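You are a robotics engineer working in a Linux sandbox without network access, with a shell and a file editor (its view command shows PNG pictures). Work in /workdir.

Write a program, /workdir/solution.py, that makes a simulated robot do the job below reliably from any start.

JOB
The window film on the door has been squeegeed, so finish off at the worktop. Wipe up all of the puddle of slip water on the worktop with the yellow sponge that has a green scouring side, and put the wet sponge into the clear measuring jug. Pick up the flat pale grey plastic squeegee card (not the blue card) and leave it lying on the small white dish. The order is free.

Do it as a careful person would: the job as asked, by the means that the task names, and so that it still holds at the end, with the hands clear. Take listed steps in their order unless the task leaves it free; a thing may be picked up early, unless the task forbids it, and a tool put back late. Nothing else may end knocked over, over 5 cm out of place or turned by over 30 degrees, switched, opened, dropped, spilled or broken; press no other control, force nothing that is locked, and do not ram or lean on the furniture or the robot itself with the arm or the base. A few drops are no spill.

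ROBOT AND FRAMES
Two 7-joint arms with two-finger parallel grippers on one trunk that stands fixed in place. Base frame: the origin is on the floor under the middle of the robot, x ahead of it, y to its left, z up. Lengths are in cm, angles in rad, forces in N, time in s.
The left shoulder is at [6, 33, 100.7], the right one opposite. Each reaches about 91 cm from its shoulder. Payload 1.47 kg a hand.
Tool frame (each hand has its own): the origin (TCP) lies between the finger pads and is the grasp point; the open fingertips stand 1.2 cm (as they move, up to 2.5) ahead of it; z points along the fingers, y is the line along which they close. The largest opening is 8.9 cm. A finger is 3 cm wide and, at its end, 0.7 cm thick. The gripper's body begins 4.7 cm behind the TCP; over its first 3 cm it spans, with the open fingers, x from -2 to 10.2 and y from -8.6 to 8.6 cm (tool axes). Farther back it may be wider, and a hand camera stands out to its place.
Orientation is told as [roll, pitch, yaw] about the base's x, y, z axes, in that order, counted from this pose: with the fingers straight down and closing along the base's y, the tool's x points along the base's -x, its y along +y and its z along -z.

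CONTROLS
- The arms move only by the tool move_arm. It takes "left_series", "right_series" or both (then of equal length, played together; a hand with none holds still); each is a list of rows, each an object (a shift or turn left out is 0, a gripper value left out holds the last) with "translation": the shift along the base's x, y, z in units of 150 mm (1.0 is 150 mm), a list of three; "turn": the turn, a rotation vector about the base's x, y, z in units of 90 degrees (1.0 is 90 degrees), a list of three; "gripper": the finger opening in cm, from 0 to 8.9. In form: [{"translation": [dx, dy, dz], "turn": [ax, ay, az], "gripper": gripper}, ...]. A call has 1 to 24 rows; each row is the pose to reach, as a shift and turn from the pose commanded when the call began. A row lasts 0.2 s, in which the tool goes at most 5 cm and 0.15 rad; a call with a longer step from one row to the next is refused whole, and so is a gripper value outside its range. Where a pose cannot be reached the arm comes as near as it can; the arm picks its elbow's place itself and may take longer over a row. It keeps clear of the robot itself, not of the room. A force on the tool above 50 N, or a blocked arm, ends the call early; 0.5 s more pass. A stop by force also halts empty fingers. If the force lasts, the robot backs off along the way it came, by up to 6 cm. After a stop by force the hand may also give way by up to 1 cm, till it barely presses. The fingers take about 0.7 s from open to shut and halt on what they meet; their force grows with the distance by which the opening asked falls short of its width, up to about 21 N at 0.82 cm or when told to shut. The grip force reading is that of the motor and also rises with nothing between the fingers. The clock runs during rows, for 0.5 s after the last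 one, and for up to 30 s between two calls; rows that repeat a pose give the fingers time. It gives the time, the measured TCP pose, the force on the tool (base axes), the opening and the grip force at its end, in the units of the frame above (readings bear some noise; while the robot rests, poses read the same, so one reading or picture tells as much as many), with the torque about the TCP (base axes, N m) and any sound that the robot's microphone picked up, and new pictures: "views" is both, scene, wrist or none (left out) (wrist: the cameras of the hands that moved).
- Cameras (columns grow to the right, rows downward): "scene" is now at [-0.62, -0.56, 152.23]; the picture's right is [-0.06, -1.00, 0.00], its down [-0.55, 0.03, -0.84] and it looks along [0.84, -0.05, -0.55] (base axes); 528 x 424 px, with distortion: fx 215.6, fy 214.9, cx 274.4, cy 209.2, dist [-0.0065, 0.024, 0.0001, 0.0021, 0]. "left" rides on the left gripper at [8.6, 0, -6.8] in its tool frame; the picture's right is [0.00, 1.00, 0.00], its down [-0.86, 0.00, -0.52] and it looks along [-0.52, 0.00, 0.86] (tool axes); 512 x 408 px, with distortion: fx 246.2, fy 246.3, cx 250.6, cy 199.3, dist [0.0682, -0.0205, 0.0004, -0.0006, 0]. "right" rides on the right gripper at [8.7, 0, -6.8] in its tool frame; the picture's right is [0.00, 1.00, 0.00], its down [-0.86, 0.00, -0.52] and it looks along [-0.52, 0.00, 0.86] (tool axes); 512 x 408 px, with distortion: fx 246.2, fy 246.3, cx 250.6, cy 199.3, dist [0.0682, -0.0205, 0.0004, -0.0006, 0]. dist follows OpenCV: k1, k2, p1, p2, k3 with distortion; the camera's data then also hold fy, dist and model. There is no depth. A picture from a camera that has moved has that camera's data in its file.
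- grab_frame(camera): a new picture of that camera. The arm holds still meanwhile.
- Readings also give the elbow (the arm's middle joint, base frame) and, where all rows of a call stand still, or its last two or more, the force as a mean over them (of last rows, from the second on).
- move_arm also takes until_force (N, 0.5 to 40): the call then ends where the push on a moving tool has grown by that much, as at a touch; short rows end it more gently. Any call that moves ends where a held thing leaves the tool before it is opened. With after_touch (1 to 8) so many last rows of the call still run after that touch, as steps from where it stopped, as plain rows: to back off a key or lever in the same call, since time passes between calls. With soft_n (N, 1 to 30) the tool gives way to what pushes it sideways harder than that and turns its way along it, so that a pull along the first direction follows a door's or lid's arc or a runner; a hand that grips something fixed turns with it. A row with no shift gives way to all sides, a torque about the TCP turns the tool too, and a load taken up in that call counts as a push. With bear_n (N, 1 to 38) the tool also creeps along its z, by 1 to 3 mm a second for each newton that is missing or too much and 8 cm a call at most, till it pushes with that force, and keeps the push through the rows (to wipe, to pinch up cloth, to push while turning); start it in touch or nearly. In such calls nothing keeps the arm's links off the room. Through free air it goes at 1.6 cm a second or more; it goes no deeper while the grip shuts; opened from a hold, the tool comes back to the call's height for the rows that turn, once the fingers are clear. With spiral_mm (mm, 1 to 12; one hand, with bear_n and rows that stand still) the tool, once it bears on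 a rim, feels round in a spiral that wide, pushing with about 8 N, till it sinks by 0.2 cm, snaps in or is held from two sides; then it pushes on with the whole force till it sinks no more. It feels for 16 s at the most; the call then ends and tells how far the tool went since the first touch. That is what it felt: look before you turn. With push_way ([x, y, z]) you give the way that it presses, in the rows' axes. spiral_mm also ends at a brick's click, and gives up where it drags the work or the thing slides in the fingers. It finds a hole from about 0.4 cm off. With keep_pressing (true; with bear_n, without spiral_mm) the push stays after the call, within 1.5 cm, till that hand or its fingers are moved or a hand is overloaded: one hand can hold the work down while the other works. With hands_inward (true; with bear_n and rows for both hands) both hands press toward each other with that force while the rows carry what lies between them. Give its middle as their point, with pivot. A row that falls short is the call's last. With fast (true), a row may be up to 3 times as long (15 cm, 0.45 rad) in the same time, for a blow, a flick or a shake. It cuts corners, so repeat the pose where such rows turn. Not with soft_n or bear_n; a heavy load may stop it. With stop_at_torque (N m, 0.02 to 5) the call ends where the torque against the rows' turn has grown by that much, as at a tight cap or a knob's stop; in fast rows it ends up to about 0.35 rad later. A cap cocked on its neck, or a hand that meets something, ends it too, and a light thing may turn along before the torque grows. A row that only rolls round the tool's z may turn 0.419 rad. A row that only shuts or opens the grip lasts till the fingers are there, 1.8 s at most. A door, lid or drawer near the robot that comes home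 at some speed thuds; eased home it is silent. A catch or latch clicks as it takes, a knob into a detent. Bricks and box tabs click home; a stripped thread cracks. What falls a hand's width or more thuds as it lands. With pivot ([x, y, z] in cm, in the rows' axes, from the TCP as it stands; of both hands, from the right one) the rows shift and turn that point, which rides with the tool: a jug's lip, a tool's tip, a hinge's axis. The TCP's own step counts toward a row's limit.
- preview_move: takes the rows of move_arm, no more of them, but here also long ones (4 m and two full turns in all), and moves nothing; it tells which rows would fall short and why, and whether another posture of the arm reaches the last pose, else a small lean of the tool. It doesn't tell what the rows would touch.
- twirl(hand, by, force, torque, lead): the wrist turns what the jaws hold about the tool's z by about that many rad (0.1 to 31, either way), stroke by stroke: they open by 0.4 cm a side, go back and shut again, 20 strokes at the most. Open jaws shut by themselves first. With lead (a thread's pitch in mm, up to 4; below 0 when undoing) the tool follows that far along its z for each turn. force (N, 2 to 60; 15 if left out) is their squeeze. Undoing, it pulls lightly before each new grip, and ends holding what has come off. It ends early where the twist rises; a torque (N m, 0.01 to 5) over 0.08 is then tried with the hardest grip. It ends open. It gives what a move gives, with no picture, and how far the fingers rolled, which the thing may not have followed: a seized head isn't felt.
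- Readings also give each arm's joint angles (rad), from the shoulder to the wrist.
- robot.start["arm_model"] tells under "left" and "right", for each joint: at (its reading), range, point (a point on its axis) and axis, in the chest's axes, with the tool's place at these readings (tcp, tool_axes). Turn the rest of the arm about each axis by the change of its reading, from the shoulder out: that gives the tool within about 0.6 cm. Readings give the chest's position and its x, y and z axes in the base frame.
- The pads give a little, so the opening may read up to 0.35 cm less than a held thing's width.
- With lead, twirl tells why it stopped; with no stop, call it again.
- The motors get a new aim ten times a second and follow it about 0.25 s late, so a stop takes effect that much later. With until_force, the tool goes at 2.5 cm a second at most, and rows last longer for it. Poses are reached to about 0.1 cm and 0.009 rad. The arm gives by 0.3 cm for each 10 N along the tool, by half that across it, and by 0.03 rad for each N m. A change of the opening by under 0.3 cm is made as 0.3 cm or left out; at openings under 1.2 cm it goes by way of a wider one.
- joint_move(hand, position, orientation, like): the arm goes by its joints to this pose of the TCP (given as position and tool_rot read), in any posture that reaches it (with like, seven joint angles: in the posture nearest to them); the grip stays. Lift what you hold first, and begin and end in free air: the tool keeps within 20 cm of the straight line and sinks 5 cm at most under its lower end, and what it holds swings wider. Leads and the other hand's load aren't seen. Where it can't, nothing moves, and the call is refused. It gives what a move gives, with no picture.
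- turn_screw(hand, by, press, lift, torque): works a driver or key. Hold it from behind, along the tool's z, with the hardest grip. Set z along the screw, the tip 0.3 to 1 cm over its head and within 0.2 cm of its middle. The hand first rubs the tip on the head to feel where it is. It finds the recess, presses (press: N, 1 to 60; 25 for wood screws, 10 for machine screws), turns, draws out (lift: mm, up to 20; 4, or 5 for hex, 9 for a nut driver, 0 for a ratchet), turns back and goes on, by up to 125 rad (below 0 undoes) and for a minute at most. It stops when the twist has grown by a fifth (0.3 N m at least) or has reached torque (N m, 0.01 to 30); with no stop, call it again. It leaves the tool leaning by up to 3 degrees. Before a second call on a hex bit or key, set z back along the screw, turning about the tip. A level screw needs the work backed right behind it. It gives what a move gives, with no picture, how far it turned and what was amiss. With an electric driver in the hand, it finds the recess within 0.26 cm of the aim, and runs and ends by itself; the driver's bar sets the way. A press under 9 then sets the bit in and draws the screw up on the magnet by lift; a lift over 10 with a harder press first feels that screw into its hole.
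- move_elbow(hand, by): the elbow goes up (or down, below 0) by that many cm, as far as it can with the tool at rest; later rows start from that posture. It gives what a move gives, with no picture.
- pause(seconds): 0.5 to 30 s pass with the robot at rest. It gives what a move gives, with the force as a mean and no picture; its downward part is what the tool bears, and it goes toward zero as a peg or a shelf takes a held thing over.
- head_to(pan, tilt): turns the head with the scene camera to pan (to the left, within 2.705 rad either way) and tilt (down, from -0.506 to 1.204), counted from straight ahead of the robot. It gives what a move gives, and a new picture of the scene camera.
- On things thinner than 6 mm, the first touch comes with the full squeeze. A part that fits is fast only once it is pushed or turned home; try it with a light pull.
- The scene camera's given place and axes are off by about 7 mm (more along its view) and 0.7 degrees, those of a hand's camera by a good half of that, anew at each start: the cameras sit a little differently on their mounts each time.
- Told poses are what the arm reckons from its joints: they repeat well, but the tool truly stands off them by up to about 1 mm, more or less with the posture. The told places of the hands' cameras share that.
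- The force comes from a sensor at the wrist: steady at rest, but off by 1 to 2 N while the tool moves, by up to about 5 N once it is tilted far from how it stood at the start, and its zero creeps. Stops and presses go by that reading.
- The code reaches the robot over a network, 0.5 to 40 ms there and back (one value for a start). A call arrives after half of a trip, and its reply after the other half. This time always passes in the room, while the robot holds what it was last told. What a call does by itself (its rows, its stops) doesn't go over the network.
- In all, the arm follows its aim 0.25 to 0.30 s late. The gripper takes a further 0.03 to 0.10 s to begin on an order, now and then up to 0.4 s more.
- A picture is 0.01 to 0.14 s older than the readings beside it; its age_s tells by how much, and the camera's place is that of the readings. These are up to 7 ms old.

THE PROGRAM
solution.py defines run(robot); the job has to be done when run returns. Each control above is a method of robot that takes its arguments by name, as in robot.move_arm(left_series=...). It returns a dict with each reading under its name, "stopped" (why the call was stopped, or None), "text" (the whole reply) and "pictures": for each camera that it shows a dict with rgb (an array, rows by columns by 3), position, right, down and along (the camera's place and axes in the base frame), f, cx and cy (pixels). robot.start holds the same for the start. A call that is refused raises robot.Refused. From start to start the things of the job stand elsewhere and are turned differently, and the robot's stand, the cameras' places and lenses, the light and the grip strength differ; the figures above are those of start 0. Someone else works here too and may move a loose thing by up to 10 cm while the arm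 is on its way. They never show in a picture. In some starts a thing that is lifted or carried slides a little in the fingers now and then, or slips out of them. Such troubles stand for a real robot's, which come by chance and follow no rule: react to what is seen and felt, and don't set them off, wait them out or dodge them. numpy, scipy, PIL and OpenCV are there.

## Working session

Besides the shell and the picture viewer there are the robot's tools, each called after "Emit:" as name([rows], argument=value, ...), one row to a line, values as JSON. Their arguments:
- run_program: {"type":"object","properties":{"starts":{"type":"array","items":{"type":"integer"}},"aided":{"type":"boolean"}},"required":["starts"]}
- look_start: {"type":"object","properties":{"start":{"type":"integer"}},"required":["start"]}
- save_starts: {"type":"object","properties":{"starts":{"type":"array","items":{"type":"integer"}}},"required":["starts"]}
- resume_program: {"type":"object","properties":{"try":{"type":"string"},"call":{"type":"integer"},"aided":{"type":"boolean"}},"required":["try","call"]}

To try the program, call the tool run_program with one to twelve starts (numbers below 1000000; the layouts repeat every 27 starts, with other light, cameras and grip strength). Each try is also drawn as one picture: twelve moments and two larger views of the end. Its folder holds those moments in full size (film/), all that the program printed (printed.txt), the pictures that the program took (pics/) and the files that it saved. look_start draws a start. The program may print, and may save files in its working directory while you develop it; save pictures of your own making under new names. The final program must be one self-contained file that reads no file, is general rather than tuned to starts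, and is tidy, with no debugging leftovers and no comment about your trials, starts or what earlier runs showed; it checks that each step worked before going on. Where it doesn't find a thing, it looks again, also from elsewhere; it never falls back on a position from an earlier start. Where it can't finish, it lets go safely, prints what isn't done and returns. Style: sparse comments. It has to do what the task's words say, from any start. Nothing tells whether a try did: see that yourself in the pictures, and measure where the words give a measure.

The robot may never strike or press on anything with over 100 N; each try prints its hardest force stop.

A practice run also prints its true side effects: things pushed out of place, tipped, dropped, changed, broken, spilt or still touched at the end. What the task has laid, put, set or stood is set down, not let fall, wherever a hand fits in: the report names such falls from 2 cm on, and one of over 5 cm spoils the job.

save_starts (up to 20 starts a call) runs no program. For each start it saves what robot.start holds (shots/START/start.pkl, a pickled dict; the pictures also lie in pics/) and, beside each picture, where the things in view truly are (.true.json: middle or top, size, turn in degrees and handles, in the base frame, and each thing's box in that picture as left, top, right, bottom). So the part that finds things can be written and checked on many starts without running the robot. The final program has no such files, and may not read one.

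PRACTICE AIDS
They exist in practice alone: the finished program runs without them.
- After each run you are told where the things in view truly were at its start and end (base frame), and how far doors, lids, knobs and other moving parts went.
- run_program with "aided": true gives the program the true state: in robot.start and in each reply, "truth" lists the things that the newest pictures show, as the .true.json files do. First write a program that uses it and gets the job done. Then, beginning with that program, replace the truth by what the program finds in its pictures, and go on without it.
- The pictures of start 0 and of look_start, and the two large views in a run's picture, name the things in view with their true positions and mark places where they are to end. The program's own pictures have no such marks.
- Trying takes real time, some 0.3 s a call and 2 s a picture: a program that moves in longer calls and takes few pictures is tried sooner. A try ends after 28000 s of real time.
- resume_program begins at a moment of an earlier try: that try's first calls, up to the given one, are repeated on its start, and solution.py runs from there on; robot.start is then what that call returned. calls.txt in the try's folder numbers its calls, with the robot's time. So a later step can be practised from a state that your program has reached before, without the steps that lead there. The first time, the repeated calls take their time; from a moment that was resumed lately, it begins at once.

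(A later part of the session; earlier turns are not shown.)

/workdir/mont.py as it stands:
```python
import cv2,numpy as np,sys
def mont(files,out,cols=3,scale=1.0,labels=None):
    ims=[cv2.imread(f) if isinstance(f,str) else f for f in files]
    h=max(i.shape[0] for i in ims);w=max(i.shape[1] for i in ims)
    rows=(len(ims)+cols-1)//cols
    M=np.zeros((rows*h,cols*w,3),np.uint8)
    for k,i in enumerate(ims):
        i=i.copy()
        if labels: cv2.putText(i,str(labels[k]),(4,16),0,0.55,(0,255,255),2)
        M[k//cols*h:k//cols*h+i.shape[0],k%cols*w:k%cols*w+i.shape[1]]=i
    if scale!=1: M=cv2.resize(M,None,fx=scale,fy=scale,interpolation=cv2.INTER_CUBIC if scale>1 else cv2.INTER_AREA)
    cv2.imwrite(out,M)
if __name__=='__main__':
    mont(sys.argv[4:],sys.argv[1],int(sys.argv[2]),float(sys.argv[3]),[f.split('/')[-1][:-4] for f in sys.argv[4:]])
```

View /workdir/view/scene0.png

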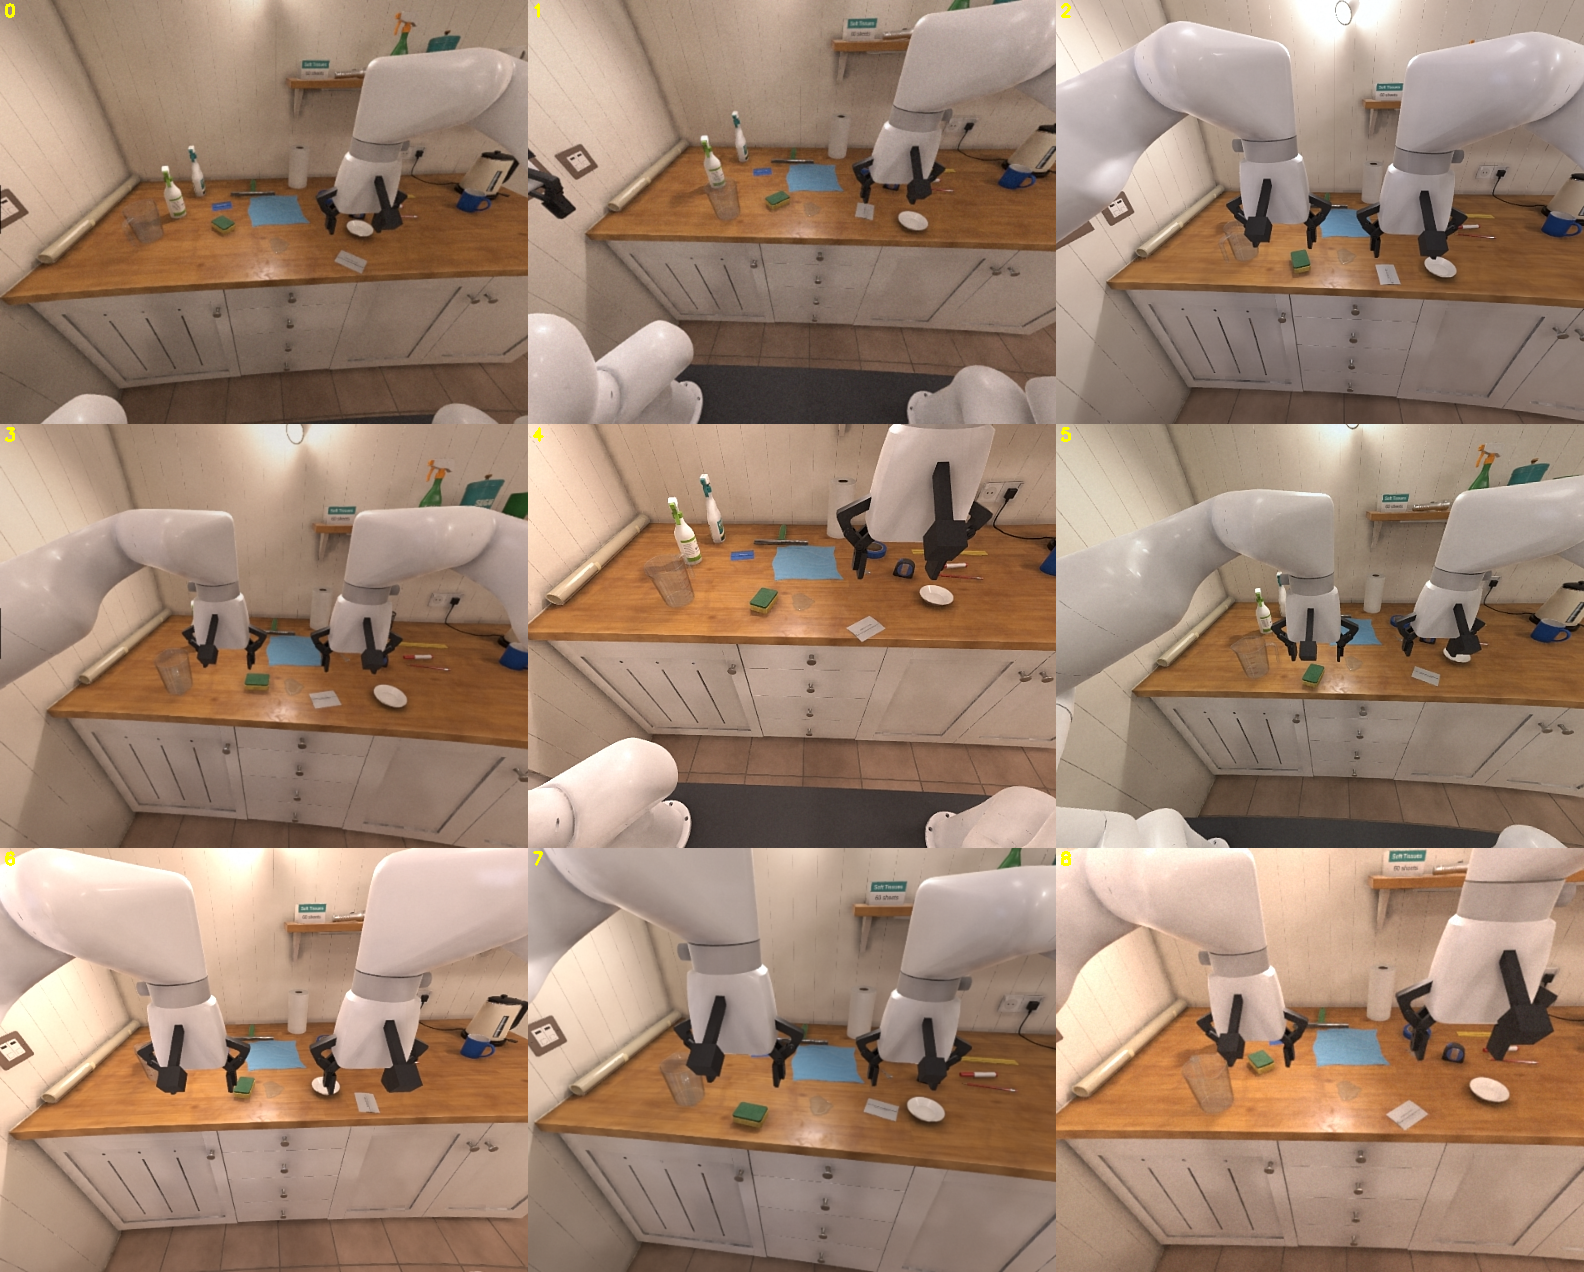

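View /workdir/view/scene1.png

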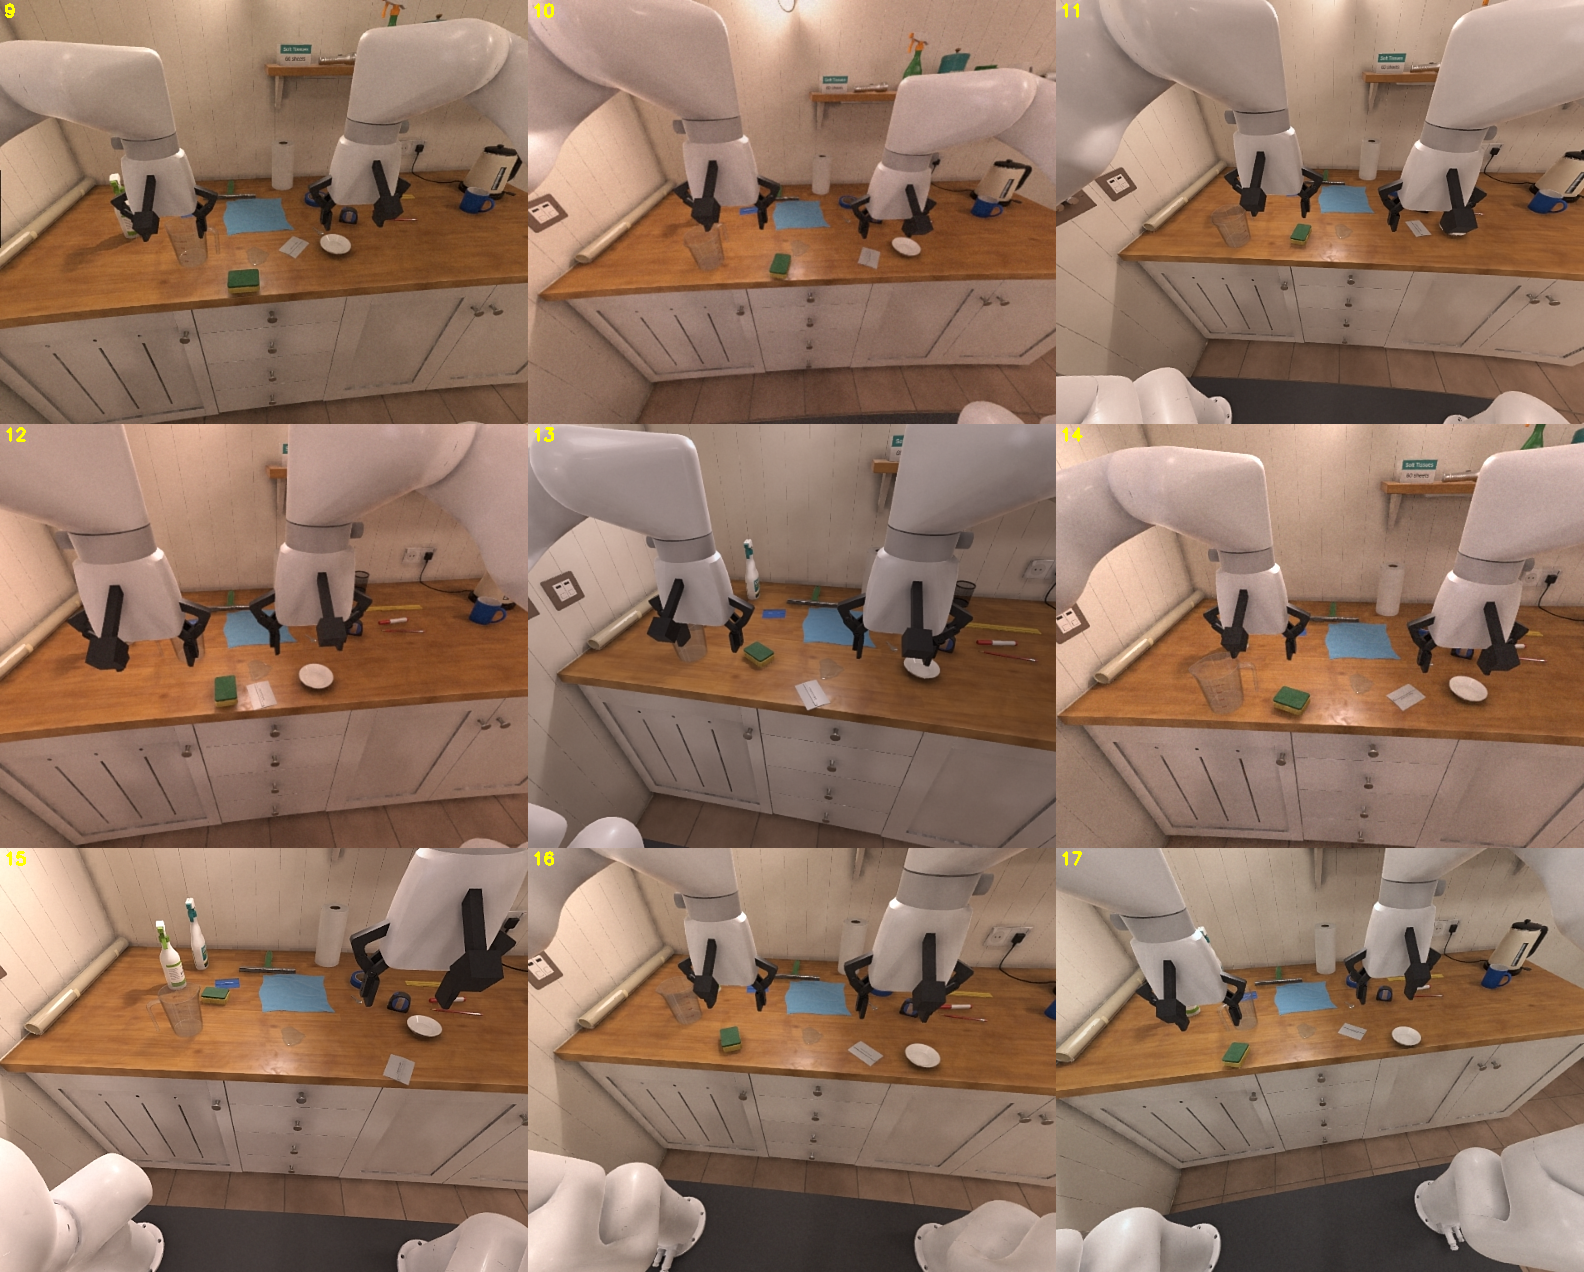

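View /workdir/view/scene2.png

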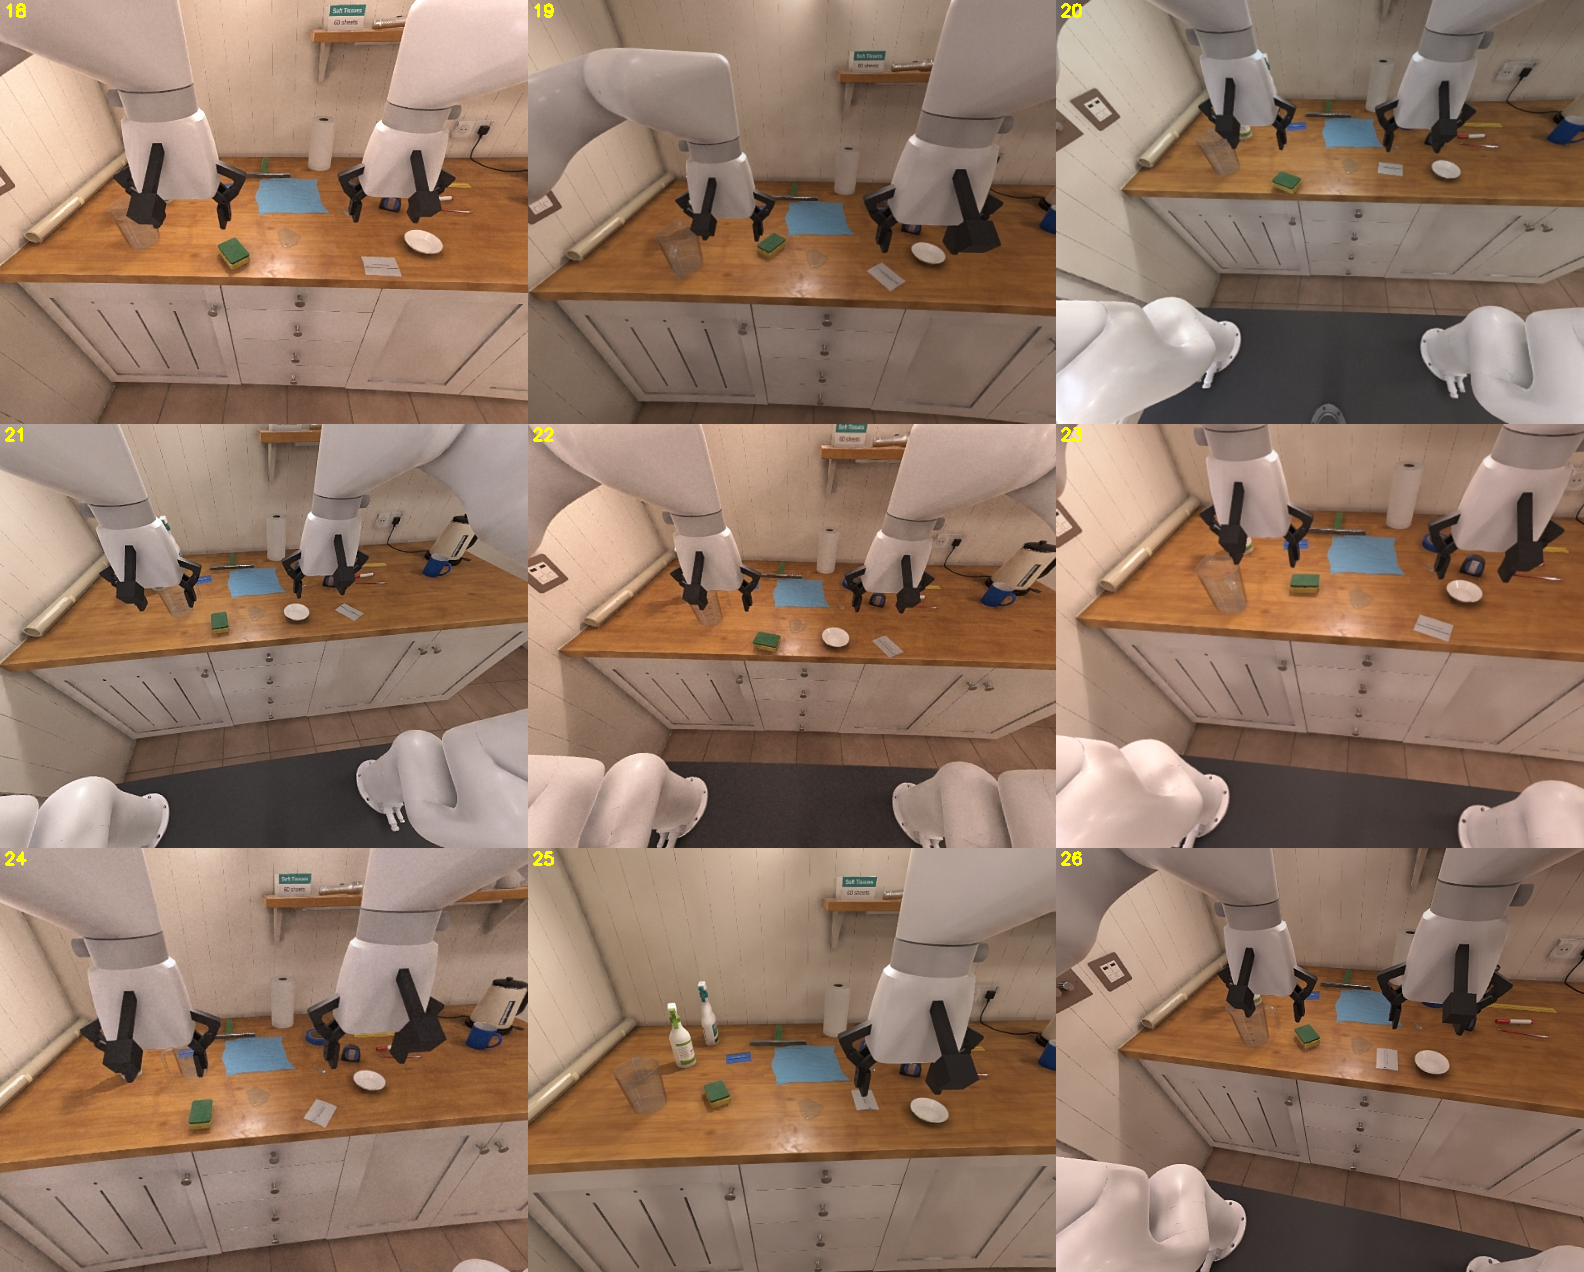

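```bash
cd /workdir; cat > base.py <<'E'
import numpy as np
import cv2
from scipy.spatial.transform import Rotation as Rot

HOME = np.diag([-1.0, 1.0, -1.0])


def rot(yaw=0.0, pitch=0.0, roll=0.0):
    return Rot.from_euler("xyz", [roll, pitch, yaw]).as_matrix() @ HOME


class Bot:
    def __init__(self, robot):
        self.robot = robot
        self.last = robot.start

    def call(self, name, **kw):
        r = getattr(self.robot, name)(**kw)
        if "left_position" in r:
            self.last = r
        return r

    def pose(self, hand):
        p = np.array(self.last[hand + "_position"], float)
        return p, Rot.from_euler("xyz", self.last[hand + "_tool_rot"]).as_matrix() @ HOME

    def rows(self, hand, p1, R1, grip=None, step=4.5, turn=0.14):
        p0, R0 = self.pose(hand)
        d = np.asarray(p1, float) - p0
        w = Rot.from_matrix(R1 @ R0.T).as_rotvec()
        n = int(max(1, np.ceil(np.linalg.norm(d) / step), np.ceil(np.linalg.norm(w) / turn)))
        out = []
        for k in range(1, min(n, 24) + 1):
            row = {"translation": list(d * k / n / 15), "turn": list(w * k / n / (np.pi / 2))}
            if grip is not None:
                row["gripper"] = grip
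            out.append(row)
        return out, n <= 24

    def go(self, hand, p, R=None, grip=None, step=4.5, turn=0.14, **kw):
        if R is None:
            R = self.pose(hand)[1]
        while True:
            rows, whole = self.rows(hand, p, R, grip, step, turn)
            r = self.call("move_arm", **{hand + "_series": rows}, **kw)
            if whole or r["stopped"]:
                return r

    def grip(self, hand, g, n=1, **kw):
        return self.call("move_arm", **{hand + "_series": [{"gripper": g}] * n}, **kw)

    def pic(self, cam):
        return self.call("grab_frame", camera=cam)["pictures"][cam]

    def say(self, tag, hand):
        r = self.last
        print(tag, r["clock"], r[hand + "_position"], r[hand + "_tool_rot"], "F", r[hand + "_contact_force"], "T", r[hand + "_torque"], "open", r[hand + "_opening"], r[hand + "_grasp_force"], r["stopped"])

def truth(r):
    return {t["name"]: t for t in r["truth"]} if isinstance(r["truth"], list) else r["truth"]
E
cat > exp1.py <<'E'

def run(robot):
    b = Bot(robot)
    print(robot.start["truth"])
    print([m for m in dir(robot) if not m.startswith('_')])
    card = np.array([59.0, -13.9, 91.3]); dish = np.array([60.5, -37.5, 92.2]); sp = np.array([65.0, 12.3, 92.6]); jug = np.array([60.7, 42.7, 98.2])
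    r = b.go("right", [card[0] - 2, card[1], 100], rot(0), views="wrist"); b.say("card", "right"); print(r["text"])
    r = b.go("right", [card[0] + 1, card[1], 96], rot(np.radians(-60), -0.5), views="wrist"); b.say("card", "right")
    r = b.go("right", [dish[0] - 2, dish[1], 102], rot(0), views="wrist"); b.say("dish", "right")
    r = b.go("right", [dish[0] - 4, dish[1], 99], rot(0, -0.5), views="wrist"); b.say("dish", "right")
    r = b.go("right", [35, -45, 120], rot(0)); b.say("park", "right")
    r = b.go("left", [sp[0] - 2, sp[1], 103], rot(0), views="wrist"); b.say("sponge", "left")
    r = b.go("left", [62, -2, 101], rot(0), views="wrist"); b.say("puddle", "left")
    r = b.go("left", [58, 12, 116], rot(0), views="wrist"); b.say("up", "left")
    r = b.go("left", [jug[0] - 2, jug[1], 116], rot(0), views="wrist"); b.say("jug", "left")
    r = b.go("left", [jug[0] + 8.6, jug[1], 116], rot(0, 0.5), views="wrist"); b.say("jug", "left")
    r = b.go("left", [30, 50, 120], rot(0)); b.say("park", "left")
    r = b.call("head_to", pan=0.0, tilt=0.75); print(r["text"])
    r = b.call("grab_frame", camera="left"); print(r.keys(), r["text"])
E
cat base.py exp1.py > solution.py
```

```text
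(no output)
```

Emit:
run_program(starts=[3], aided=true)

```text
start 3: the program ran to its end; ended at 28 s after 13 calls; force stops 0; side effects: sponge was laid on the spill, not wiped over it; picture: runs/003_start3/film.png
truly, at the start (base frame, cm): sponge middle [65.0, 12.3, 92.6]; measuring jug middle [60.7, 42.7, 98.2], turned -147.0 degrees; plastic card middle [59.0, -13.9, 91.3], turned -76.0 degrees; key dish middle [60.5, -37.5, 92.2], turned 95.0 degrees
truly, at the end (base frame, cm): sponge middle [65.0, 12.3, 92.6]; measuring jug middle [60.7, 42.7, 98.2], turned -147.0 degrees; plastic card middle [59.0, -13.9, 91.3], turned -76.0 degrees; key dish middle [60.5, -37.5, 92.2], turned 95.0 degrees
truly, parts that move: tool drawer slides from 0 (shut) to 420 (open) mm: 0 at the start, 0 to 0 on the way, 0 at the end; tape drawer slides from 0 (shut) to 420 (open) mm: 0 at the start, 0 to 0 on the way, 0 at the end; sprayer trigger turns from 0 (shut) to 22 (open) degrees: -0 at the start, -0 to -0 on the way, -0 at the end
0.688, -0.202, -0.094, 1.429, -0.021, 1.915, -2.553]
left_elbow: [5.71, 33.9, 130.51]
right_position: [56.96, -13.92, 100.05]
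right_tool_rot: [0.0, 0.0, 0.0]
right_contact_force: [0.1, 0.1, 0.0]
right_torque: [-0.02, 0.02, 0.0]
right_opening: 8.88
right_grasp_force: 0.0
right_joint angles: [0.628, 0.243, -0.307, 1.653, 0.077, 1.258, -2.836]
right_elbow: [16.61, -27.3, 127.9]
right joints allow a turn about the tool's z of: [6.283, -0.175]
chest position: [-0.01, 0.02, 100.7]
chest axes: [[1.0, 0.0, 0.0], [0.0, 1.0, 0.0], [0.0, 0.0, 1.0]]
head pan, tilt: [0.066, 0.513]
card 5.5 [60.03, -13.81, 96.03] [0.0, -0.503, -1.044] F [0.0, 0.1, 0.0] T [-0.01, -0.01, 0.01] open 8.88 0.1 None
dish 9.3 [58.48, -37.51, 101.89] [0.0, 0.0, -0.002] F [-0.1, -0.2, 0.1] T [0.02, -0.01, -0.02] open 8.88 0.1 None
dish 11.1 [56.55, -37.51, 99.04] [0.0, -0.496, -0.003] F [0.1, 0.0, 0.3] T [-0.01, 0.03, 0.0] open 8.88 0.0 None
park 13.2 [34.96, -45.03, 120.0] [0.0, -0.004, 0.002] F [-0.2, -0.1, 0.1] T [0.01, -0.03, -0.01] open 8.88 0.1 None
sponge 16.2 [62.96, 12.3, 103.1] [0.0, 0.0, 0.0] F [0.5, 0.3, -0.3] T [-0.05, 0.08, 0.0] open 8.88 0.1 None
puddle 18.4 [62.11, -1.97, 100.89] [0.002, 0.002, 0.002] F [0.4, 0.3, 0.1] T [-0.04, 0.07, 0.0] open 8.88 0.1 None
up 20.0 [57.94, 11.98, 116.01] [-0.004, -0.003, -0.002] F [0.8, -0.3, -1.0] T [0.04, 0.12, -0.01] open 8.88 0.0 None
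jug 22.0 [58.75, 42.63, 116.24] [-0.002, -0.007, -0.002] F [0.0, -1.2, 0.2] T [0.11, 0.01, 0.01] open 8.88 0.1 None
jug 23.8 [60.6, 42.58, 115.98] [0.002, 0.096, 0.002] F [0.5, -0.7, 0.0] T [0.03, 0.06, -0.01] open 8.88 0.0 None
park 27.0 [30.1, 50.18, 119.87] [0.0, 0.0, 0.0] F [0.4, 0.0, -0.3] T [0.0, 0.05, 0.0] open 8.88 0.2 None
clock: 28.2
left_position: [30.08, 50.19, 119.87]
left_tool_rot: [0.0, -0.001, 0.0]
left_contact_force: [0.2, -0.1, -0.3]
left_torque: [0.02, 0.03, 0.0]
left_opening: 8.88
left_grasp_force: 0.2
left_joint angles: [-1.951, 1.082, 2.531, 1.735, -0.717, 2.26, -2.775]
left_elbow: [-0.11, 56.3, 118.2]
right_position: [34.98, -44.97, 119.97]
right_tool_rot: [-0.002, 0.0, 0.003]
right_contact_force: [-0.1, -0.2, -0.2]
right_torque: [0.01, -0.02, 0.0]
right_opening: 8.88
right_grasp_force: 0.1
right_joint angles: [-2.063, 0.831, 2.447, 1.737, -0.559, 2.035, -2.85]
right_elbow: [0.0, -51.21, 123.4]
chest position: [-0.01, 0.02, 100.7]
chest axes: [[1.0, 0.0, 0.0], [0.0, 1.0, 0.0], [0.0, 0.0, 1.0]]
head pan, tilt: [0.0, 0.749]
dict_keys(['stopped', 'text', 'taken', 'truth', 'pictures']) taken
```

```bash
cd /workdir; ls runs/003_start3 runs/003_start3/pics; head -c 3500 runs/003_start3/printed.txt; cat runs/003_start3/calls.txt | cut -c1-150; python3 mont.py view/a.png 3 1 $(ls runs/003_start3/pics/*.png | tail -n 11)
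```

```text
runs/003_start3:
calls.txt
film
film.png
pics
printed.txt
solution.py

runs/003_start3/pics:
000_left.json
000_left.png
000_right.json
000_right.png
000_scene.json
000_scene.png
001_right.json
001_right.png
002_right.json
002_right.png
004_right.json
004_right.png
005_right.json
005_right.png
008_left.json
008_left.png
010_left.json
010_left.png
011_left.json
011_left.png
012_left.json
012_left.png
014_left.json
014_left.png
017_scene.json
017_scene.png
018_left.json
018_left.png
[{'name': 'sponge', 'centre': [65.0, 12.3, 92.6], 'corners': [[68.0, 16.8, 93.9], [62.0, 16.8, 91.3], [62.0, 7.8, 91.3], [68.0, 7.8, 91.3]], 'top_z': 94.2}, {'name': 'measuring jug', 'centre': [60.7, 42.7, 98.2], 'size': [17.3, 12.0, 14.5], 'yaw': -147.0, 'tilt': 0, 'foot_top_z': [91.0, 105.5], 'handles': [[54.0, 38.3, 99.0]]}, {'name': 'plastic card', 'centre': [59.0, -13.9, 91.3], 'size': [10.0, 7.2, 0.7], 'yaw': -76.0, 'tilt': 0, 'foot_top_z': [91.0, 91.7]}, {'name': 'key dish', 'centre': [60.5, -37.5, 92.2], 'size': [11.0, 11.0, 2.4], 'yaw': 95.0, 'tilt': 0, 'foot_top_z': [91.0, 93.4]}]
['Refused', 'start']
card 3.0 [56.96, -13.92, 100.05] [0.0, 0.0, 0.0] F [0.1, 0.1, 0.0] T [-0.02, 0.02, 0.0] open 8.88 0.0 None
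clock: 3.0
left_position: [36.79, 13.41, 124.58]
left_tool_rot: [0.002, 0.0, 0.002]
left_contact_force: [0.0, 0.1, -0.1]
left_torque: [-0.02, 0.0, 0.0]
left_opening: 8.88
left_grasp_force: 0.0
left_joint angles: [0.688, -0.202, -0.094, 1.429, -0.021, 1.915, -2.553]
left_elbow: [5.71, 33.9, 130.51]
right_position: [56.96, -13.92, 100.05]
right_tool_rot: [0.0, 0.0, 0.0]
right_contact_force: [0.1, 0.1, 0.0]
right_torque: [-0.02, 0.02, 0.0]
right_opening: 8.88
right_grasp_force: 0.0
right_joint angles: [0.628, 0.243, -0.307, 1.653, 0.077, 1.258, -2.836]
right_elbow: [16.61, -27.3, 127.9]
right joints allow a turn about the tool's z of: [6.283, -0.175]
chest position: [-0.01, 0.02, 100.7]
chest axes: [[1.0, 0.0, 0.0], [0.0, 1.0, 0.0], [0.0, 0.0, 1.0]]
head pan, tilt: [0.066, 0.513]
card 5.5 [60.03, -13.81, 96.03] [0.0, -0.503, -1.044] F [0.0, 0.1, 0.0] T [-0.01, -0.01, 0.01] open 8.88 0.1 None
dish 9.3 [58.48, -37.51, 101.89] [0.0, 0.0, -0.002] F [-0.1, -0.2, 0.1] T [0.02, -0.01, -0.02] open 8.88 0.1 None
dish 11.1 [56.55, -37.51, 99.04] [0.0, -0.496, -0.003] F [0.1, 0.0, 0.3] T [-0.01, 0.03, 0.0] open 8.88 0.0 None
park 13.2 [34.96, -45.03, 120.0] [0.0, -0.004, 0.002] F [-0.2, -0.1, 0.1] T [0.01, -0.03, -0.01] open 8.88 0.1 None
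sponge 16.2 [62.96, 12.3, 103.1] [0.0, 0.0, 0.0] F [0.5, 0.3, -0.3] T [-0.05, 0.08, 0.0] open 8.88 0.1 None
puddle 18.4 [62.11, -1.97, 100.89] [0.002, 0.002, 0.002] F [0.4, 0.3, 0.1] T [-0.04, 0.07, 0.0] open 8.88 0.1 None
up 20.0 [57.94, 11.98, 116.01] [-0.004, -0.003, -0.002] F [0.8, -0.3, -1.0] T [0.04, 0.12, -0.01] open 8.88 0.0 None
jug 22.0 [58.75, 42.63, 116.24] [-0.002, -0.007, -0.002] F [0.0, -1.2, 0.2] T [0.11, 0.01, 0.01] open 8.88 0.1 None
jug 23.8 [60.6, 42.58, 115.98] [0.002, 0.096, 0.002] F [0.5, -0.7, 0.0] T [0.03, 0.06, -0.01] open 8.88 0.0 None
park 27.0 [30.1, 50.18, 119.87] [0.0, 0.0, 0.0] F [0.4, 0.0, -0.3] T [0.0, 0.05, 0.0] open 8.88 0.2 None
clock: 28.2
left_position: [30.08, 50.19, 119.87]
left_tool_rot: [0.0, -0.001, 0.0]
left_contact_force: [0.2, -0.1, -0.3]
left_torque: [0.02, 0.03, 0.0]
left_opening: 8.88
left_grasp_force: 0.2
left_joint angles: [-1.951, 1.082, 2.531, 1.735, -0.717, 2.26, -2.775]
left_elbow: [-0.11, 56.3, 118.2]
right_position: [34.98, -44.97, 119.97]
right_tool_rot: [-0.002, 0.0, 0.003]
right_contact_force: [-0.1, -0.2, -0.2]
right_torque: [0.01, -0.02, 0.0]
right_opening: 8.88
right_grasp_force: 0.1
right_joint angles: [-2.063, 0.831, 2.447, 1.737, -0.559, 2.035, -2.85]
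right_elbow: [0.0, -51.21, 123.4]
chest position: [-0.01, 0.02, 100.7]
chest axes: [[1.0, 0.0, 0.0], [0.0, 1.0, 0.0], [0.0, 0.0, 1.0]]
head pan, tilt: [0.0, 0.749]
dict_keys(['stopped', 'text', 'taken', 'truth', 'pictures']) taken
1 3.0 s move_arm
2 5.5 s move_arm
3 9.3 s move_arm
4 11.1 s move_arm
5 13.2 s move_arm
6 16.2 s move_arm
7 18.4 s move_arm
8 20.0 s move_arm
9 22.0 s move_arm
10 23.8 s move_arm
11 27.0 s move_arm
12 28.2 s head_to
13 28.3 s grab_frame
```

View /workdir/view/a.png

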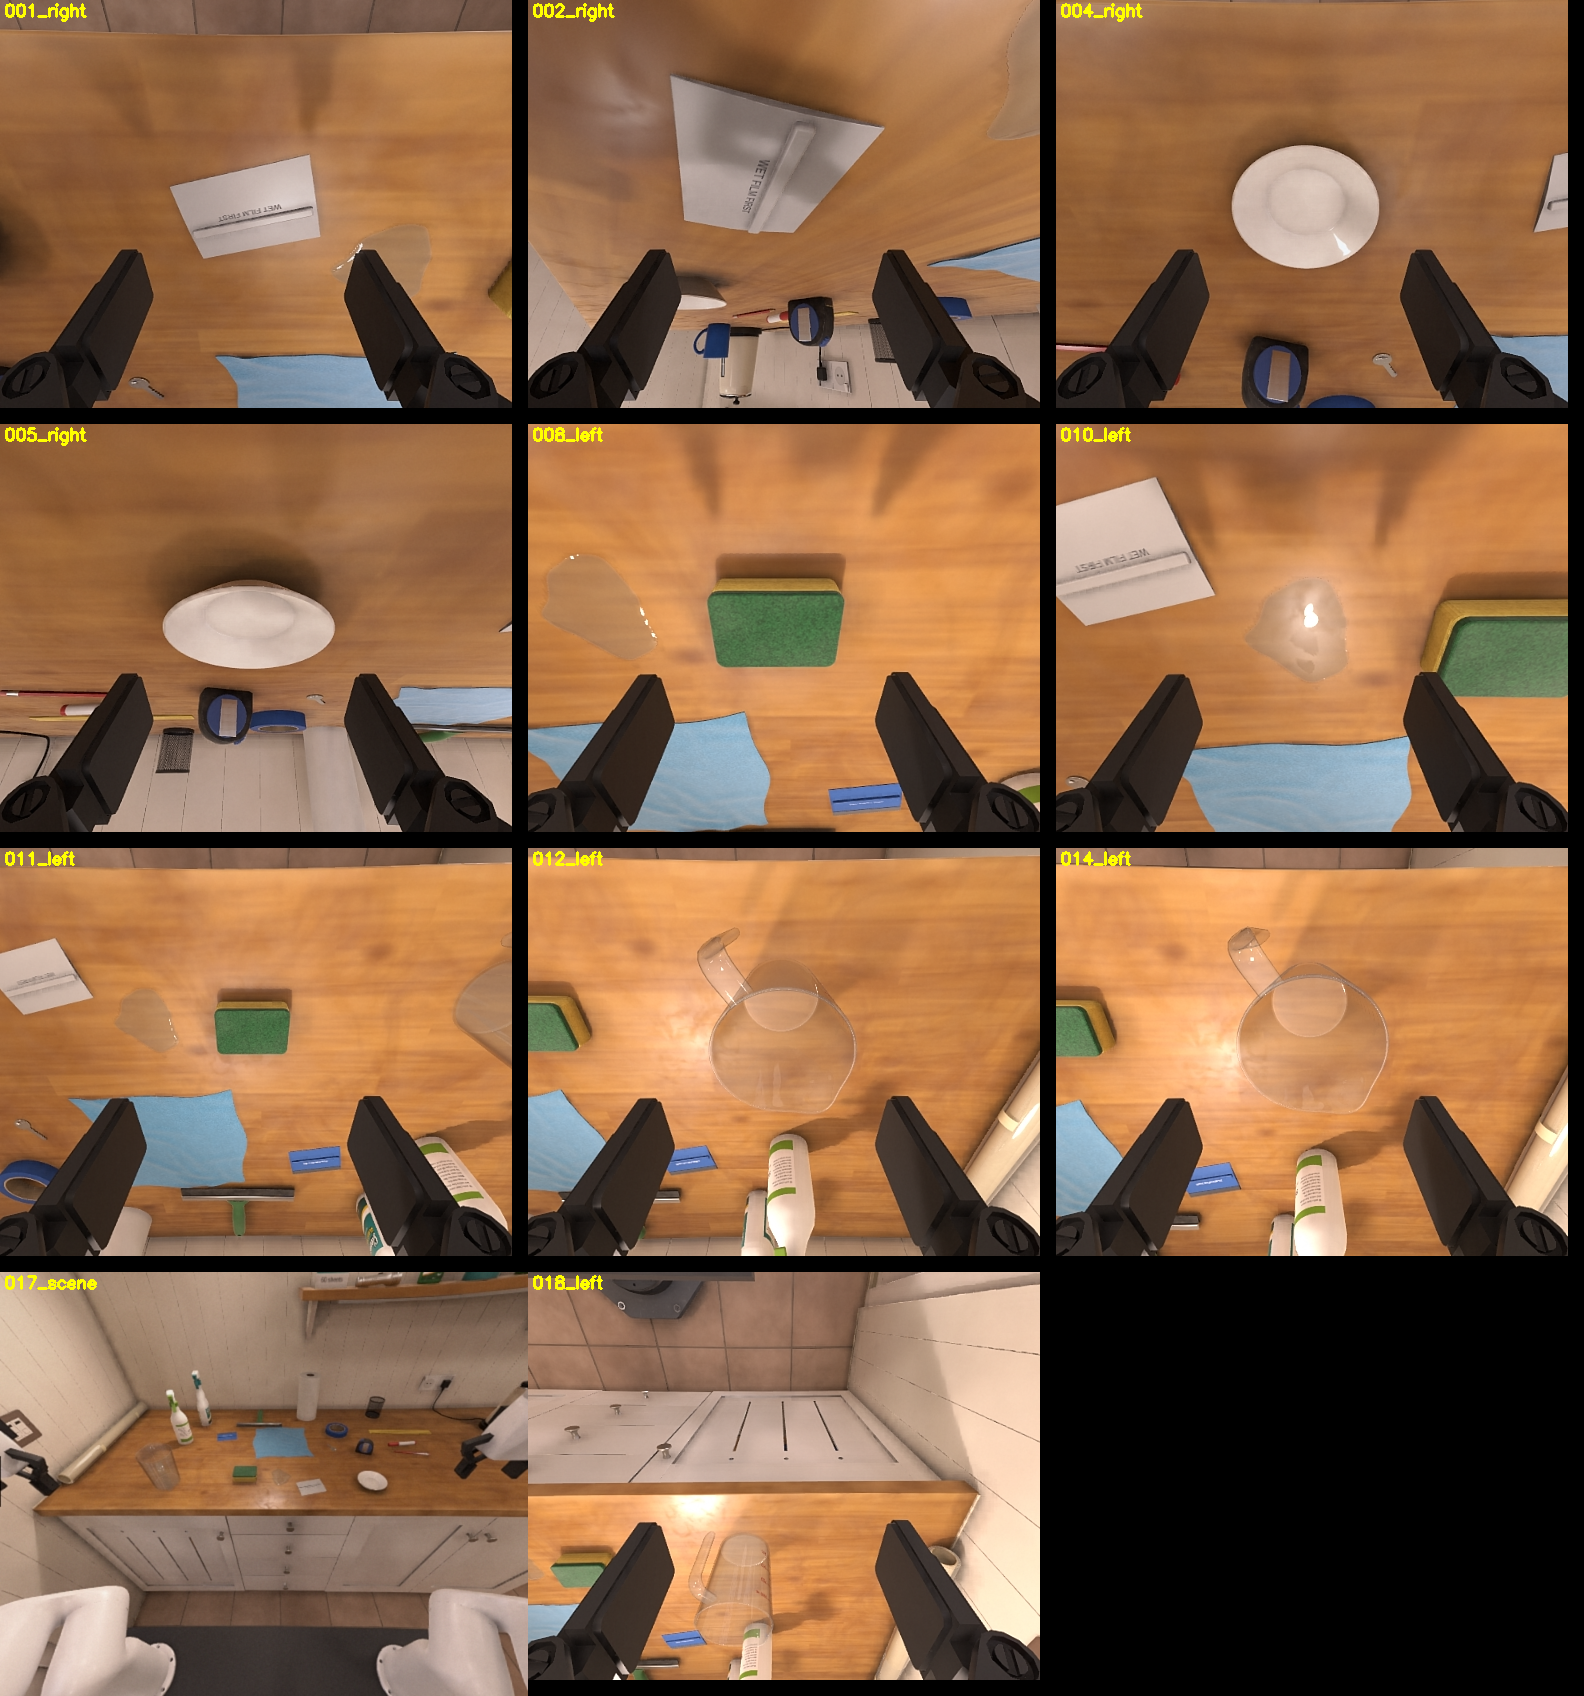

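```bash
cd /workdir; cat > geo.py <<'E'
import numpy as np, cv2, json, pickle
def load(path):
    c=json.load(open(path+'.json')); c['rgb']=cv2.imread(path+'.png')[:,:,::-1].copy(); return c
def project(c,P):
    P=np.asarray(P,float)-np.array(c['position'])
    z=P@np.array(c['along']); zz=np.maximum(z,1e-3)
    x=P@np.array(c['right'])/zz; y=P@np.array(c['down'])/zz
    k1,k2,p1,p2,k3=c.get('dist',[0]*5); r2=x*x+y*y
    g=1+r2*(k1+r2*(k2+r2*k3))
    u=c['f']*(x*g+2*p1*x*y+p2*(r2+2*x*x))+c['cx']; v=c.get('fy',c['f'])*(y*g+p1*(r2+2*y*y)+2*p2*x*y)+c['cy']
    bad=(z<0.5)|(r2>3.2)
    return np.where(bad,-99,u),np.where(bad,-99,v)
def rect(c,x0,x1,y0,y1,z,res):
    xs=np.arange(x1,x0,-res); ys=np.arange(y1,y0,-res)
    X,Y=np.meshgrid(xs,ys,indexing='ij')
    u,v=project(c,np.stack([X,Y,np.full_like(X,z)],-1))
    return cv2.remap(c['rgb'],u.astype('f4'),v.astype('f4'),cv2.INTER_CUBIC)
def grid(im,x1,y1,res,step=1):
    im=np.ascontiguousarray(im)
    for k in range(0,int(im.shape[0]*res/step)+1):
        cv2.line(im,(0,int(k*step/res)),(8,int(k*step/res)),(0,0,0)); cv2.putText(im,f'{x1-k*step:g}',(10,int(k*step/res)+4),0,0.35,(0,0,0))
    for k in range(0,int(im.shape[1]*res/step)+1):
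        cv2.line(im,(int(k*step/res),0),(int(k*step/res),8),(0,0,0)); cv2.putText(im,f'{y1-k*step:g}',(int(k*step/res)-8,20),0,0.35,(0,0,0))
    return im
E
python3 - <<'E'
from geo import *; from mont import mont
d='runs/003_start3/pics/'
a=grid(rect(load(d+'001_right'),52,66,-21,-7,91.2,0.025),66,-7,0.025)
b=grid(rect(load(d+'002_right'),52,66,-21,-7,91.2,0.025),66,-7,0.025)
b2=grid(rect(load(d+'010_left'),52,66,-21,-7,91.2,0.025),66,-7,0.025)
c=grid(rect(load(d+'012_left'),50,71,33,54,105.5,0.0375),71,54,0.0375)
e=grid(rect(load(d+'012_left'),50,71,33,54,91.2,0.0375),71,54,0.0375)
f=grid(rect(load(d+'008_left'),58,72,-9,5,91.0,0.025),72,5,0.025)
mont([i[:,:,::-1] for i in (a,b,b2,c,e,f)],'view/a.png',3)
E
```

```text
(no output)
```

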